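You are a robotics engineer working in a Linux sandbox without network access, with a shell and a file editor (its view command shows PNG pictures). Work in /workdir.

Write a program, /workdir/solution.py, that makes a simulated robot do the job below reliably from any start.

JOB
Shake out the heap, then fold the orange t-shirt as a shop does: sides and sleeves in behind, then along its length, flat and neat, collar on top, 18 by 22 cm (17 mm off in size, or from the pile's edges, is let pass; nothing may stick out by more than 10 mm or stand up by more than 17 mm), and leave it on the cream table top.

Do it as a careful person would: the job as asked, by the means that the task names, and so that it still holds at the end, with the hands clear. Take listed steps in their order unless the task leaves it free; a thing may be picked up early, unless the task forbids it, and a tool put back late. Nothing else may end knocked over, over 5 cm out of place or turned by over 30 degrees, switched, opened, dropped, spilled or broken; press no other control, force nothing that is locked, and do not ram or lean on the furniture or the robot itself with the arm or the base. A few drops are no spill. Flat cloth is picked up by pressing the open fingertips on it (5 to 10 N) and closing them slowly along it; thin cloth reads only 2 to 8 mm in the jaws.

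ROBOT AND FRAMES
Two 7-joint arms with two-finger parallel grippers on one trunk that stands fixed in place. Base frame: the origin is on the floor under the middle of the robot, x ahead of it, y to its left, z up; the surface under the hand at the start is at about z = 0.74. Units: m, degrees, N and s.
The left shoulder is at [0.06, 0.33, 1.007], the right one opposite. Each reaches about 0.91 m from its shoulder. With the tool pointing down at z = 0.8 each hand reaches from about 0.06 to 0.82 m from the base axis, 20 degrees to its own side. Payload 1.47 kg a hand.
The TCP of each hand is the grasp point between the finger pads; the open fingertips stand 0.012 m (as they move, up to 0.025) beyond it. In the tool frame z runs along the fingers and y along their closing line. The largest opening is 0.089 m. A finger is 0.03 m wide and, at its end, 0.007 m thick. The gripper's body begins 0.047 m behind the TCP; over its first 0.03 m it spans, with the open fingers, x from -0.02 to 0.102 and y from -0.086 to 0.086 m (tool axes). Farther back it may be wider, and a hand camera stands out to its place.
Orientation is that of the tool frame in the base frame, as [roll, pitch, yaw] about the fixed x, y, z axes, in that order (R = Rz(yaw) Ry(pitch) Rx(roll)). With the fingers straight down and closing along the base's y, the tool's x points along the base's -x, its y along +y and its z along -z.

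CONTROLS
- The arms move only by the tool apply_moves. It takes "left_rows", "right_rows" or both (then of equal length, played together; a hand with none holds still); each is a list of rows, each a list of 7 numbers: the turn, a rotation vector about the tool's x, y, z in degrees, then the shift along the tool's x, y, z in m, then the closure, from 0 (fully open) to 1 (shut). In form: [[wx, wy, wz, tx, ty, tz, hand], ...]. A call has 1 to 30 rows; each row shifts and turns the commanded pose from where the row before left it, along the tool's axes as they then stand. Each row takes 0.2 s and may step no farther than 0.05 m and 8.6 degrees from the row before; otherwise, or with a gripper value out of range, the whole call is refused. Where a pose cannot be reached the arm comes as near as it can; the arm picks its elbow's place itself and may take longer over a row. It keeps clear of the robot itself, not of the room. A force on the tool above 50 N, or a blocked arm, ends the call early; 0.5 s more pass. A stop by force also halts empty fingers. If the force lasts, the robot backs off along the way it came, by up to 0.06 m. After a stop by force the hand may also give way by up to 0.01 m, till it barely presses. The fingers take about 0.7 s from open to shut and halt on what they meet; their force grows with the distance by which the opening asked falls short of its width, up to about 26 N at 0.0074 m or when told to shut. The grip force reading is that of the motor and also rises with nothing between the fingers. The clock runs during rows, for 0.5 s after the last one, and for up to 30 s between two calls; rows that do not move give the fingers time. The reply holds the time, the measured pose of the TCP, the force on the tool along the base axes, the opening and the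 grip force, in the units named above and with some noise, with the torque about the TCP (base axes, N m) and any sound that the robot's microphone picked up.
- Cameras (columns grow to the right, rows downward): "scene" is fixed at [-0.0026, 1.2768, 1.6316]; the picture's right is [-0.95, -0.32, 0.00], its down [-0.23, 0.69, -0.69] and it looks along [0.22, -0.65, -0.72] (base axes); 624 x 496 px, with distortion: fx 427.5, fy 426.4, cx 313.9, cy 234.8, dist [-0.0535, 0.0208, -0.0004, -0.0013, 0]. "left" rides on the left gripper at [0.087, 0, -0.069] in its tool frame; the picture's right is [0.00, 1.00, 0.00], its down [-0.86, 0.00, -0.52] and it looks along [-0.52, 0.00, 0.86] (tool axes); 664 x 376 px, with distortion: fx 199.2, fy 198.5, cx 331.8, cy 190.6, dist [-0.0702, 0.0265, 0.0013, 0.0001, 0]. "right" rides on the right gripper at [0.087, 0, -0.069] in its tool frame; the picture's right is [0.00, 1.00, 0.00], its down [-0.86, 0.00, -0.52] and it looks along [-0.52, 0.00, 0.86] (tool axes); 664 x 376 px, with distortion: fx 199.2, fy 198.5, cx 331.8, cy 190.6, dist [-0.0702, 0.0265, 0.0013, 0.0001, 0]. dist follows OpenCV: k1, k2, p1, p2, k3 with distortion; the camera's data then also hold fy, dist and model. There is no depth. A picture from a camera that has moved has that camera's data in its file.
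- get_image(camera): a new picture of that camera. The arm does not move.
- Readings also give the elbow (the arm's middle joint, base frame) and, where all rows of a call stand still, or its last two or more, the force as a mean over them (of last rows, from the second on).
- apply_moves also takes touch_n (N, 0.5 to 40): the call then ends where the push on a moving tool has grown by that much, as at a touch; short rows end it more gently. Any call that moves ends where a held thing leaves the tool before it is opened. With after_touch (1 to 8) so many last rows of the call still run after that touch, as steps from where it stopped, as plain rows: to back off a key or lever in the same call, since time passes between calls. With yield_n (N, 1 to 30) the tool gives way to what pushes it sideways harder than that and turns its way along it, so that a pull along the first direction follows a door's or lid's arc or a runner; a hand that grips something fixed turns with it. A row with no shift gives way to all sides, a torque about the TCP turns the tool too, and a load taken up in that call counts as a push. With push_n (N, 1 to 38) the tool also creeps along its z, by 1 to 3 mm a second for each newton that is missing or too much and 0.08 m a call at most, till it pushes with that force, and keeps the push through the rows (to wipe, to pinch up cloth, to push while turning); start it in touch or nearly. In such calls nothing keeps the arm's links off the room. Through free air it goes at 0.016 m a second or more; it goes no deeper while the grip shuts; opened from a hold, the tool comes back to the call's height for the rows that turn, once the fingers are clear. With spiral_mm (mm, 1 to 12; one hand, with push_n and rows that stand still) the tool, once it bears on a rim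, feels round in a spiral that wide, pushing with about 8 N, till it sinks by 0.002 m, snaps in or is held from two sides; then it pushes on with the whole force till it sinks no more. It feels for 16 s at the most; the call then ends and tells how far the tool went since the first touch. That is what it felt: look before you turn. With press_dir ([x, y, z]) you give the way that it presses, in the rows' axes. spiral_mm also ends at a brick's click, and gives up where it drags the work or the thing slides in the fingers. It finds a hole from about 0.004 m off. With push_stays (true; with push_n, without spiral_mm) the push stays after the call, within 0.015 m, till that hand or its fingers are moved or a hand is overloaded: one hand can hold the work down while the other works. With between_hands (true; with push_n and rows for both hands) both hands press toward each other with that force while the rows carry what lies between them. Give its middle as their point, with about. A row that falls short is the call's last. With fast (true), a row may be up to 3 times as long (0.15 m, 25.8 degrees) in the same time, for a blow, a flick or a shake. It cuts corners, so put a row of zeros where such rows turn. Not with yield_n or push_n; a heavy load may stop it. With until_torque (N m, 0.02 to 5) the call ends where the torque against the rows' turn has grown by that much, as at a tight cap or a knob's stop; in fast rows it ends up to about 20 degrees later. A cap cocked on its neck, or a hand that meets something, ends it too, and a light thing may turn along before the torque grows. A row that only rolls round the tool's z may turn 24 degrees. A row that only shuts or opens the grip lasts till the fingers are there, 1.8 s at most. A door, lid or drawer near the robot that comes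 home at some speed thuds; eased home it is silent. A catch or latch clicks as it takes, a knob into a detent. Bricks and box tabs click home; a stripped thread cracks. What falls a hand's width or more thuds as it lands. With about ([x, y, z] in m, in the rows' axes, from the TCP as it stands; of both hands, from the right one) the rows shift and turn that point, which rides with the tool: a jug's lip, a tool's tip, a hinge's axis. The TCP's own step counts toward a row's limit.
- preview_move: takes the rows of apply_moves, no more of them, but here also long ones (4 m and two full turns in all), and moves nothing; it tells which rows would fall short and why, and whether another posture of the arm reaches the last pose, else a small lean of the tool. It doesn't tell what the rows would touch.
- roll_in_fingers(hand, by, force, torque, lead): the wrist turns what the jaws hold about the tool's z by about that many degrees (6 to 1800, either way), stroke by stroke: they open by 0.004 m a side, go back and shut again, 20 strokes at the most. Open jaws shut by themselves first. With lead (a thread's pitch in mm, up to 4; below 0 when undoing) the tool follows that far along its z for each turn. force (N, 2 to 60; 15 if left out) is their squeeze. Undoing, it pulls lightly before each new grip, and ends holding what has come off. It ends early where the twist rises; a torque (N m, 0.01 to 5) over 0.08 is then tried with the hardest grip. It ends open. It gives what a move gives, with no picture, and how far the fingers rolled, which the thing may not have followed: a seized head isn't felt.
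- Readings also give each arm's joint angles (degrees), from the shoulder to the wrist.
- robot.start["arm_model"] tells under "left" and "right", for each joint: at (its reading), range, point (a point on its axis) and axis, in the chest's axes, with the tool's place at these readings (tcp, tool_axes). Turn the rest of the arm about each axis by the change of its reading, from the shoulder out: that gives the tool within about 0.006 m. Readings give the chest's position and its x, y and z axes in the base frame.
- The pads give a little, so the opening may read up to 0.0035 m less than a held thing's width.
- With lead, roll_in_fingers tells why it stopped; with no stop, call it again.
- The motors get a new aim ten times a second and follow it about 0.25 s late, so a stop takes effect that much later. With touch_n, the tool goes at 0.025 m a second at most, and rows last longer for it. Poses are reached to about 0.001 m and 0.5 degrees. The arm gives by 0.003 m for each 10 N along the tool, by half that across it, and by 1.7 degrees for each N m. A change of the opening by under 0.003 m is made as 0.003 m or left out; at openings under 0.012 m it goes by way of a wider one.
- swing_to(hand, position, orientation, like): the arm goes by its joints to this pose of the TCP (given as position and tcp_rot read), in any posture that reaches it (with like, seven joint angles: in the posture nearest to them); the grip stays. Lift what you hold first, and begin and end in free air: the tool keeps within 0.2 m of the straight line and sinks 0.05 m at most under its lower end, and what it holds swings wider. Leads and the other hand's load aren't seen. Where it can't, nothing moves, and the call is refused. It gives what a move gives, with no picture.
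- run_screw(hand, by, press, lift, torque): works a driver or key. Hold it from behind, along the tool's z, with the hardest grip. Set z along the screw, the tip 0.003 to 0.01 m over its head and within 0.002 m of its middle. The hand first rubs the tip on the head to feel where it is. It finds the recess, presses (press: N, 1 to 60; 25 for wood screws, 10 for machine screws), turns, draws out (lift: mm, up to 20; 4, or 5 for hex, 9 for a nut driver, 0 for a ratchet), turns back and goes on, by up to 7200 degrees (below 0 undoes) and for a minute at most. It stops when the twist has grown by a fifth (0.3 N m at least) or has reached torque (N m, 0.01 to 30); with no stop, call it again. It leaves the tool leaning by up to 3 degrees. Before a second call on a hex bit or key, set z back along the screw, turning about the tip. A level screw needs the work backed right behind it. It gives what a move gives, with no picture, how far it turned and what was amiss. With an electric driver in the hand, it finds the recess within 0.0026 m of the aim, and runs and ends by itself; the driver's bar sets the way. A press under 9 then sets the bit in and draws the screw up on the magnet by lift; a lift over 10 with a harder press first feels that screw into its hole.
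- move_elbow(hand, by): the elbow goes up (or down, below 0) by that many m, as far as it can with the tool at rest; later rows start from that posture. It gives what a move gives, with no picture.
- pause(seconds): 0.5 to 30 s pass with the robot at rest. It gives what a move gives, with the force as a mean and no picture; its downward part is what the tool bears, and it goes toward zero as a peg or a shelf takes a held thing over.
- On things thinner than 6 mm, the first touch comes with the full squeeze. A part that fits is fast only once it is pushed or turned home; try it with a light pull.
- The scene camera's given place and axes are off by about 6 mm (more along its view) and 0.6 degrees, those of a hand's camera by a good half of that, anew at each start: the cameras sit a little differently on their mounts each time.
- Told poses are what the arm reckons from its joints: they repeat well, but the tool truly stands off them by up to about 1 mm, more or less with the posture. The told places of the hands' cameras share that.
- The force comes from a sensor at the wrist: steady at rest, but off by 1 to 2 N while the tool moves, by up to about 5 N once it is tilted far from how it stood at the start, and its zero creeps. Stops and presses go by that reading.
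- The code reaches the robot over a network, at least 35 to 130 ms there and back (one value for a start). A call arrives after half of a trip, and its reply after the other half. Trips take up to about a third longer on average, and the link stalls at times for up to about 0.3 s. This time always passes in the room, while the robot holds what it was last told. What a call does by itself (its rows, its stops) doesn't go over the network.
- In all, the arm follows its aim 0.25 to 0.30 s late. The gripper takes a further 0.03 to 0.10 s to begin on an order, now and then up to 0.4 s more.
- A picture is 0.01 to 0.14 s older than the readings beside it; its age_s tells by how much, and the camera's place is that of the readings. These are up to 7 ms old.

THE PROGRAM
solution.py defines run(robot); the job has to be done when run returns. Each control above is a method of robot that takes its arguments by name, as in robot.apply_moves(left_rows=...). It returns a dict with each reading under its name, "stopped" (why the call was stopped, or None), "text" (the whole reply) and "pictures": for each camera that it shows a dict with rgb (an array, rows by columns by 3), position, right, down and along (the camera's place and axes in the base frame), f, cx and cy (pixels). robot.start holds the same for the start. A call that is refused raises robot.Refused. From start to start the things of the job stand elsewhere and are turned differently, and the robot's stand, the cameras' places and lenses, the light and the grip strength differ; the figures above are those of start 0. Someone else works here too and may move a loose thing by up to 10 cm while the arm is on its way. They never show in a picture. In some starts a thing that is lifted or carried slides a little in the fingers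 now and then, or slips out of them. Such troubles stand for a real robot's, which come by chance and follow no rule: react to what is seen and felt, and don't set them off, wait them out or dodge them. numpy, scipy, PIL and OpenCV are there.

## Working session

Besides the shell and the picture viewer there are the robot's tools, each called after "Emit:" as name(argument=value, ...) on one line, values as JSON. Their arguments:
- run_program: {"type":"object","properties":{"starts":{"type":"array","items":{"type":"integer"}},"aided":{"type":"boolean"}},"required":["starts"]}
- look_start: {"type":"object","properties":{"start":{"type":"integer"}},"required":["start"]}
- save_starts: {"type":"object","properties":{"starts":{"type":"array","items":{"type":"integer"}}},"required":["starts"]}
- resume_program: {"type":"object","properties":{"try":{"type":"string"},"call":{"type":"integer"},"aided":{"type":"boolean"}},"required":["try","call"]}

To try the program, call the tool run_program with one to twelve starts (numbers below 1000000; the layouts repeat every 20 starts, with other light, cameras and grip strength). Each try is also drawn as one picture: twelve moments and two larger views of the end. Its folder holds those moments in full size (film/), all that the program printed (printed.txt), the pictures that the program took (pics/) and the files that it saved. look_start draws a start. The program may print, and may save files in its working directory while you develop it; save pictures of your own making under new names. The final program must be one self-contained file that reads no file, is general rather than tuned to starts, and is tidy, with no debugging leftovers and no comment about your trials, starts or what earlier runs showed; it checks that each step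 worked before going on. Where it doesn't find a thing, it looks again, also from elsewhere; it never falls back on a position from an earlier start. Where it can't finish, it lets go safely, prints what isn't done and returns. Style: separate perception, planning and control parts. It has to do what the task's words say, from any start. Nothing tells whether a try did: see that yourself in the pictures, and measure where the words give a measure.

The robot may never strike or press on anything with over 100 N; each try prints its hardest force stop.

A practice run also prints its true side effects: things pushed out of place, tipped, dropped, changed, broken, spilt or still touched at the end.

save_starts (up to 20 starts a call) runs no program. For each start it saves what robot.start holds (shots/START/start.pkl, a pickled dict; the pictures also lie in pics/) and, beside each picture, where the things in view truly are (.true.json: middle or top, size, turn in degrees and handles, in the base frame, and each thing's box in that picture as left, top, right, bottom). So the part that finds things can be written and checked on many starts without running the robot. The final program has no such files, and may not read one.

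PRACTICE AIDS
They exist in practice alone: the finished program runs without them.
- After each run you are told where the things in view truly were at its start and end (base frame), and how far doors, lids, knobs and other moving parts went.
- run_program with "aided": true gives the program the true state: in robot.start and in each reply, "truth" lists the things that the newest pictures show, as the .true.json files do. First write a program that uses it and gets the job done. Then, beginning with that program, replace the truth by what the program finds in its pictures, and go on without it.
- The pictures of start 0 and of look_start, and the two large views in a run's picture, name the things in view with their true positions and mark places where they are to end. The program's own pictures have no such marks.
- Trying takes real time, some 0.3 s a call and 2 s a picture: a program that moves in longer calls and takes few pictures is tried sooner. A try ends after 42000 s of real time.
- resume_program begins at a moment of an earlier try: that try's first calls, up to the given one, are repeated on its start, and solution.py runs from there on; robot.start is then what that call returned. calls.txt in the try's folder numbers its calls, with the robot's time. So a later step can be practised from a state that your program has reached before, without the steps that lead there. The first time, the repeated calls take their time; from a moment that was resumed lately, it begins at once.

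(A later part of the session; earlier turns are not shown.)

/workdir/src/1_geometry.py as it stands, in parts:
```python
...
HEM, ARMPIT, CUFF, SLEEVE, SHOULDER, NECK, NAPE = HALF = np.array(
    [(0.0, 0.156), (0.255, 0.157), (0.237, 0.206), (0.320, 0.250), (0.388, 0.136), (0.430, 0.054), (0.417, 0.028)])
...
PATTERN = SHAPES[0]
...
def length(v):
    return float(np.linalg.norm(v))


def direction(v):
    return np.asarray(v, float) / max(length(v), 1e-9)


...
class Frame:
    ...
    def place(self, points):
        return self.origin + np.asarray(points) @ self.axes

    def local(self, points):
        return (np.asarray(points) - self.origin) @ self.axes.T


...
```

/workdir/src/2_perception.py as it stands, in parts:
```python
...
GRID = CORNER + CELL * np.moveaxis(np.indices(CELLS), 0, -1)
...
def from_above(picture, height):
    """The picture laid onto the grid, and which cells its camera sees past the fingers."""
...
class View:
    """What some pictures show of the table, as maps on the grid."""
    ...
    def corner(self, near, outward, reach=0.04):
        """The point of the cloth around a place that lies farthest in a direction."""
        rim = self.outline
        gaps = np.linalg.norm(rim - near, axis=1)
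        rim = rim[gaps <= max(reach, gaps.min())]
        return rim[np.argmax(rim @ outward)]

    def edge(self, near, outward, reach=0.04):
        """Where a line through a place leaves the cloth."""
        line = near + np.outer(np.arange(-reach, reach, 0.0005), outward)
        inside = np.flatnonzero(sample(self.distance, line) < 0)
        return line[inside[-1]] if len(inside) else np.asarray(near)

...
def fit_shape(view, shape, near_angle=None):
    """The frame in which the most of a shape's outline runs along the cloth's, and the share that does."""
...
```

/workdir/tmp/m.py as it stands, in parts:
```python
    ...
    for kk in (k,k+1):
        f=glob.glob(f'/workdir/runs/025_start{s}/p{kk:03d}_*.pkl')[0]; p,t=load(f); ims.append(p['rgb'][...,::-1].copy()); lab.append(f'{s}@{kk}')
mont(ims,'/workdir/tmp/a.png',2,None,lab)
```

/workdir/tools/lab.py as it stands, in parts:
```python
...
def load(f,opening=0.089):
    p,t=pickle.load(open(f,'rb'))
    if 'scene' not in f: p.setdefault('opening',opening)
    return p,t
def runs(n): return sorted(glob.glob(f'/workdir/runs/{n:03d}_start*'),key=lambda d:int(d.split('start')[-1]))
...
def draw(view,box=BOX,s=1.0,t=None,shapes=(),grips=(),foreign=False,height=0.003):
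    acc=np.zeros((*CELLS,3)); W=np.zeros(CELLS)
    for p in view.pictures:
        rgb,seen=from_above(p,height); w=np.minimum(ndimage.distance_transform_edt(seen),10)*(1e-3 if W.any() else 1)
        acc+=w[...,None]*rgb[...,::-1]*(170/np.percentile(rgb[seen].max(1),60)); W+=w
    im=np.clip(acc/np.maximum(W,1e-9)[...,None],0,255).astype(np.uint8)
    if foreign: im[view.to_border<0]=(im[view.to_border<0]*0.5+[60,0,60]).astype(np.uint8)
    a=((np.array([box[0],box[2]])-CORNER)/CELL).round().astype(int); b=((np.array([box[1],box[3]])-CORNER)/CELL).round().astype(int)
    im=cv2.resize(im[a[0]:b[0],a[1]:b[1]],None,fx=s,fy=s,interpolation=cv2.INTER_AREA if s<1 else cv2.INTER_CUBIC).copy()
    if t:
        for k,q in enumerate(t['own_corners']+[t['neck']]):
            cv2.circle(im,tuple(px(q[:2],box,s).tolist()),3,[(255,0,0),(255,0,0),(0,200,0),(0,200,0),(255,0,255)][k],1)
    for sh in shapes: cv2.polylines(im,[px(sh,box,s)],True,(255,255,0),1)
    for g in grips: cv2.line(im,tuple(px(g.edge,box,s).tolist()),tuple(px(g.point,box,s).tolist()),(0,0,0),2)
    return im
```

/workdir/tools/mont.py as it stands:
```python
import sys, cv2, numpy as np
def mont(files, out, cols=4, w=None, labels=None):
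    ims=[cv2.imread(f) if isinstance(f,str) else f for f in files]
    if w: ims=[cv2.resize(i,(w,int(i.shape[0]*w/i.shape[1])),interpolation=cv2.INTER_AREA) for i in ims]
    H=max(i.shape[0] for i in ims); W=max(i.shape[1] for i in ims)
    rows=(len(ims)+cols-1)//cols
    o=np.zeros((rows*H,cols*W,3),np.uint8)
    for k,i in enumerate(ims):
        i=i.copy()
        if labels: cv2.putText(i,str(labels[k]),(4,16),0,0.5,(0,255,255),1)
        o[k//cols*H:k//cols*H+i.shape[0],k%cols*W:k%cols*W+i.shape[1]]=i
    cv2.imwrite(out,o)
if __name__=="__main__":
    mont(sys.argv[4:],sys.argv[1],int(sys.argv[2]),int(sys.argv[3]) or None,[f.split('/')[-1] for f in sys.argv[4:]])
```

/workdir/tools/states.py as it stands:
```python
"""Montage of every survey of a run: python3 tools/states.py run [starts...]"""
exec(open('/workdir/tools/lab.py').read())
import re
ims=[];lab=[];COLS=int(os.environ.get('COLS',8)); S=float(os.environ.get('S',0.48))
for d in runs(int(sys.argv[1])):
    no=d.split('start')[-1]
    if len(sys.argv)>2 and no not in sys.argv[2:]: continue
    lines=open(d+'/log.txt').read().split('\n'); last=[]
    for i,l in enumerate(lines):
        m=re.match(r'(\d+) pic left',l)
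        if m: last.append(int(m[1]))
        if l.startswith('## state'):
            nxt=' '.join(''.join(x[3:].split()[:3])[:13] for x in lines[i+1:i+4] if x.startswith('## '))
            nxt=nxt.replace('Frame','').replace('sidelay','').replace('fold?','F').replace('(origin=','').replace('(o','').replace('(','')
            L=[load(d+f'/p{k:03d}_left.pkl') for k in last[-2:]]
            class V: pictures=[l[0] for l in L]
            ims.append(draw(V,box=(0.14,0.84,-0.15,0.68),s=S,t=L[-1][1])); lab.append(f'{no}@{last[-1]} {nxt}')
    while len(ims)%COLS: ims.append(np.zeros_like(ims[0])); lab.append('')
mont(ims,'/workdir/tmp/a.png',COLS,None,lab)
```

View /workdir/tmp/a.png

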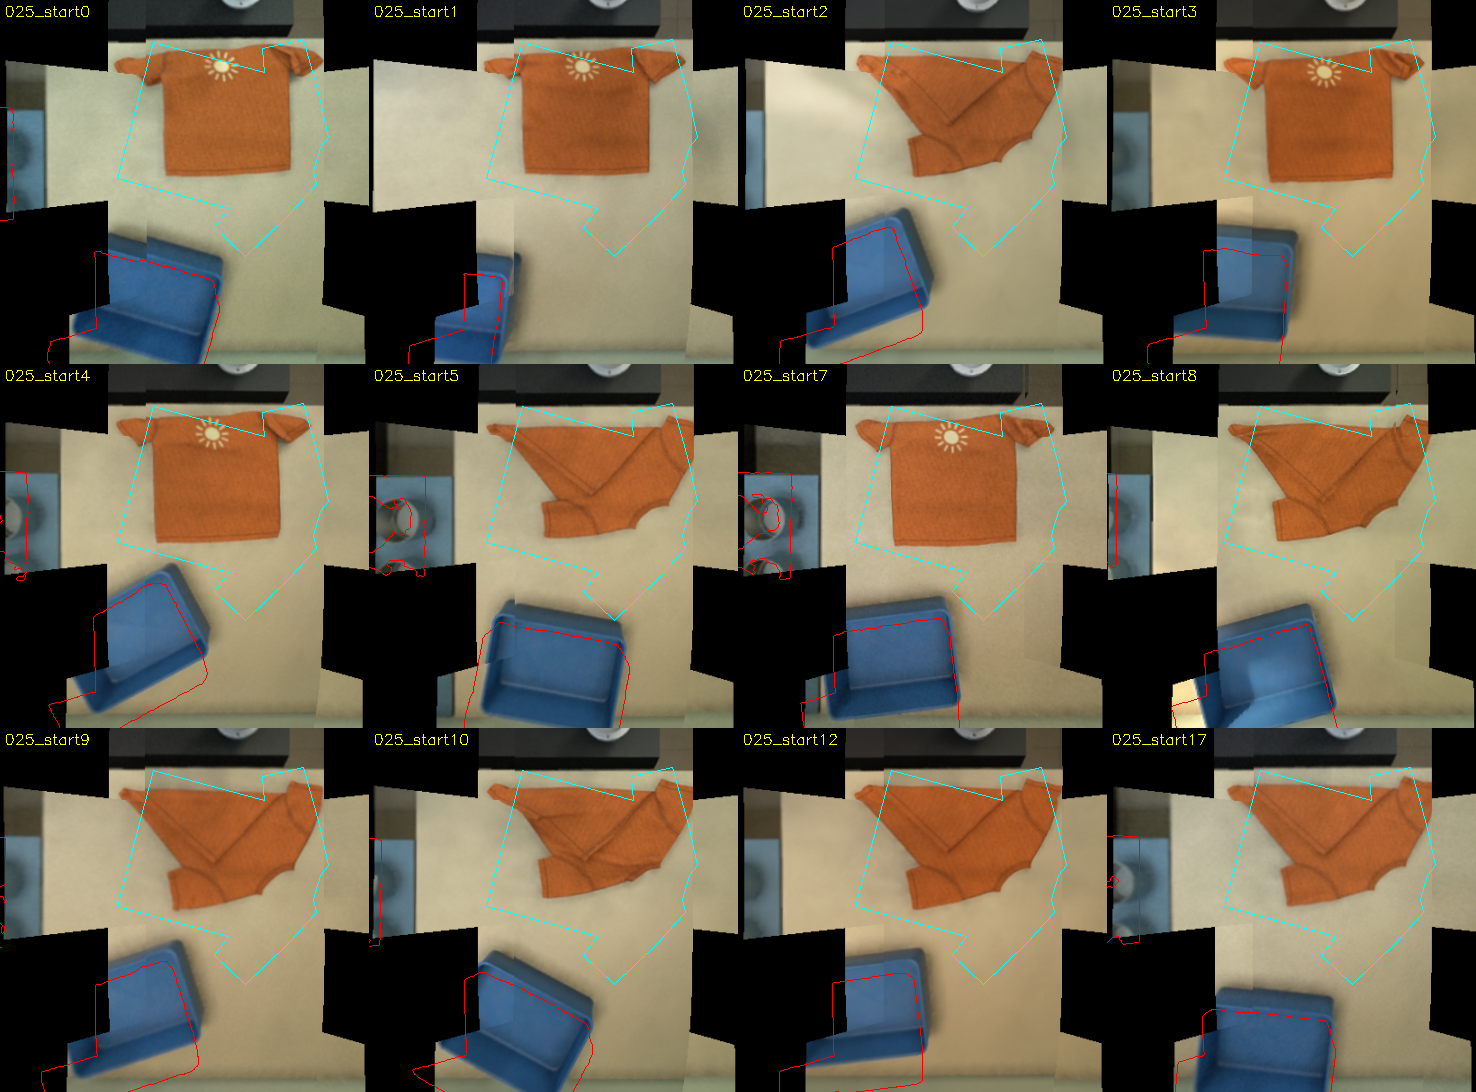

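```bash
cd /workdir && cat > tmp/wr.py <<'E'
exec(open('/workdir/tools/lab.py').read())
import re
def rumple(view, frame):
    a,c=np.moveaxis(frame.local(GRID),-1,0)
    body=(a>0.03)&(a<0.37)&(np.abs(c)<0.115)
    out=[];maps=[]
    for p in view.pictures:
        rgb,seen=from_above(p,0.003); sh=np.log(rgb[...,0]+10); m=1.0*(seen&view.orange&(view.distance<-0.004))
        g=lambda s: ndimage.gaussian_filter(sh*m,s)/np.maximum(ndimage.gaussian_filter(m,s),1e-3)
        d=g(2.5)-g(7); maps.append(d*body); out.append(np.percentile(np.abs(d[body&seen]),97))
    return np.mean(out),np.mean(maps,0)
ims=[];lab=[]
for d in runs(25):
    no=d.split('start')[-1]; lines=open(d+'/log.txt').read().split('\n'); last=[]; pend=None
    for i,l in enumerate(lines):
        m=re.match(r'(\d+) pic left',l)
        if m: last.append(int(m[1]))
        if l.startswith('## state') and pend:
            L=[load(d+f'/p{k:03d}_left.pkl') for k in last[-2:]]; v=View([x[0] for x in L]); t=L[-1][1]; pend=None
            if v.area<0.13 or v.shows_print: continue
            f,share=fit_shape(v,PATTERN,75); r,mp=rumple(v,f)
            ims.append(draw(v,box=(0.18,0.76,0,0.58),s=0.8,shapes=[f.place(PATTERN)])); lab.append(f"{no}@{last[-1]} r{1000*r:.0f} s{share:.2f} z{t['top_z']}")
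            ims.append(cv2.resize(cv2.applyColorMap(np.clip(128+mp*2500,0,255).astype(np.uint8)[20:310,150:440],cv2.COLORMAP_JET),ims[-1].shape[1::-1])); lab.append('')
        if l.startswith('## side lay True'): pend=1
mont(ims,'/workdir/tmp/a.png',8,None,lab); print(len(ims))
E
python3 tmp/wr.py; python3 -c "
import pickle; s=pickle.load(open('/workdir/shots/0/start.pkl','rb')); print(s['arm_model']['left']['range'], list(s.keys()))"
```

```text
32
[[-175.0, 175.0], [-116.0, 118.0], [-175.0, 175.0], [-3.0, 181.0], [-175.0, 175.0], [-95.0, 178.0], [-175.0, 175.0]] ['stopped', 'text', 'clock', 'left_position', 'left_tcp_rot', 'left_force', 'left_moment', 'left_width', 'left_grip_force', 'left_joint angles', 'left_elbow', 'right_position', 'right_tcp_rot', 'right_force', 'right_moment', 'right_width', 'right_grip_force', 'right_joint angles', 'right_elbow', 'chest position', 'chest axes', 'pictures', 'arm_model']
```

View /workdir/tmp/a.png

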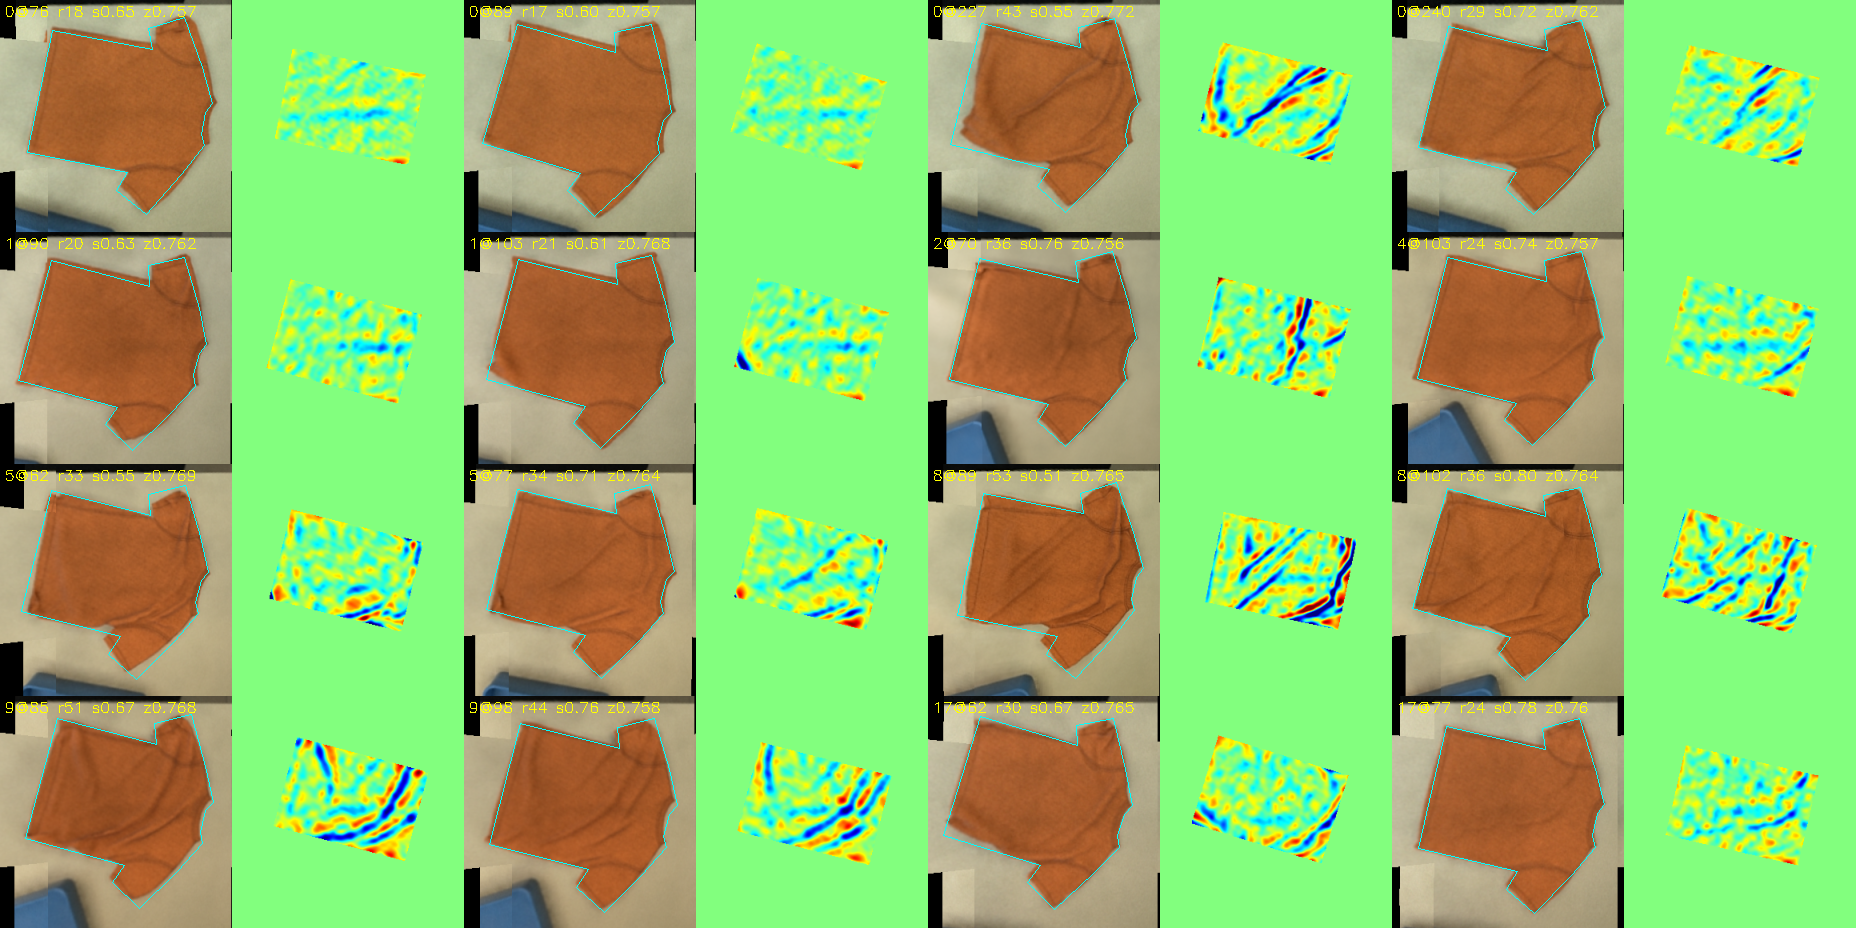

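```bash
cd /workdir && cat > tmp/pat.py <<'E'
exec(open('/workdir/tools/lab.py').read())
R=[]
for s,k in ((0,76),(0,89),(1,90),(1,103),(4,103),(17,77),(2,70),(0,240),(9,98)):
    d=f'/workdir/runs/025_start{s}'; L=[load(d+f'/p{j:03d}_left.pkl') for j in (k-2,k)]; v=View([x[0] for x in L]); t=L[-1][1]
    f,_=fit_shape(v,PATTERN,75); oc=np.array(t['own_corners'])[:,:2]
    row=[]
    for side in (1,-1):
        m=np.array([1,side]); E=lambda p,o:(f.local(v.edge(f.place(np.array(p)*m),(np.array(o)*m)@f.axes))*m)
        C=lambda p,o:(f.local(v.corner(f.place(np.array(p)*m),direction(np.array(o)*m)@f.axes,0.025))*m)
        row.append(np.r_[E((0,0.08),(-1,0))[0],E((0.05,0.156),(0,1))[1],E((0.2,0.156),(0,1))[1],C(CUFF,(-1,0.3)),C(SLEEVE,(0.5,1)),E(SHOULDER,(1,0))[0],C(NECK,(1,0)),E((0.417,0),(1,0))[0]])
    print(s,k,*[np.round(1000*r).astype(int) for r in row],'true hem %.3f slv %.3f len %.3f'%(length(oc[0]-oc[1]),length(oc[2]-oc[3]),length((oc[0]+oc[1])/2-t['neck'][:2])),'neck err',np.round(1000*(f.local(np.array(t['neck'][:2])))))
    R+=row
print(np.round(1000*np.median(R[:12],0)))
E
python3 tmp/pat.py
```

```text
0 76 [ -5 160 162 251 199 331 242 393 427  53 422] [ -6 162 160 243 202 319 244 392 430  43 422] true hem 0.312 slv 0.471 len 0.422 neck err [420.  -1.]
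0 89 [ -5 161 164 247 197 336 247 391 426  48 418] [ -6 160 164 246 208 330 247 394 430  47 418] true hem 0.308 slv 0.485 len 0.423 neck err [420.   1.]
1 90 [ -7 158 165 250 200 326 250 390 427  51 419] [ -7 162 162 248 206 315 226 394 432  51 419] true hem 0.312 slv 0.447 len 0.419 neck err [419.  -2.]
1 103 [ -8 157 162 244 200 324 250 390 425  49 417] [ -2 150 166 246 209 328 252 393 428  52 417] true hem 0.263 slv 0.488 len 0.416 neck err [417.  -1.]
4 103 [  0 164 163 246 203 329 242 385 425  56 415] [ -4 164 160 242 200 321 247 390 429  51 415] true hem 0.315 slv 0.477 len 0.415 neck err [417.   1.]
17 77 [ -2 156 160 244 193 321 243 391 427  54 416] [ -7 158 158 238 196 322 247 392 430  47 416] true hem 0.291 slv 0.478 len 0.420 neck err [418.   1.]
2 70 [ -2 151 163 250 199 329 241 390 428  53 417] [ -4 161 158 239 197 318 244 386 428  50 417] true hem 0.303 slv 0.476 len 0.422 neck err [419.  -0.]
0 240 [  2 158 153 241 187 309 237 386 427  59 418] [ -5 160 149 238 194 323 237 390 429  48 418] true hem 0.274 slv 0.471 len 0.413 neck err [418.   5.]
9 98 [  5 163 158 239 194 318 233 389 422  61 413] [ -4 159 160 242 200 322 239 388 426  43 413] true hem 0.293 slv 0.461 len 0.412 neck err [415.   9.]
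[ -5. 160. 162. 246. 200. 325. 247. 391. 428.  51. 418.]
```

```bash
cd /workdir && COLS=9 S=0.5 python3 tools/states.py 25 3 7 10 12 17
```

```text
(no output)
```

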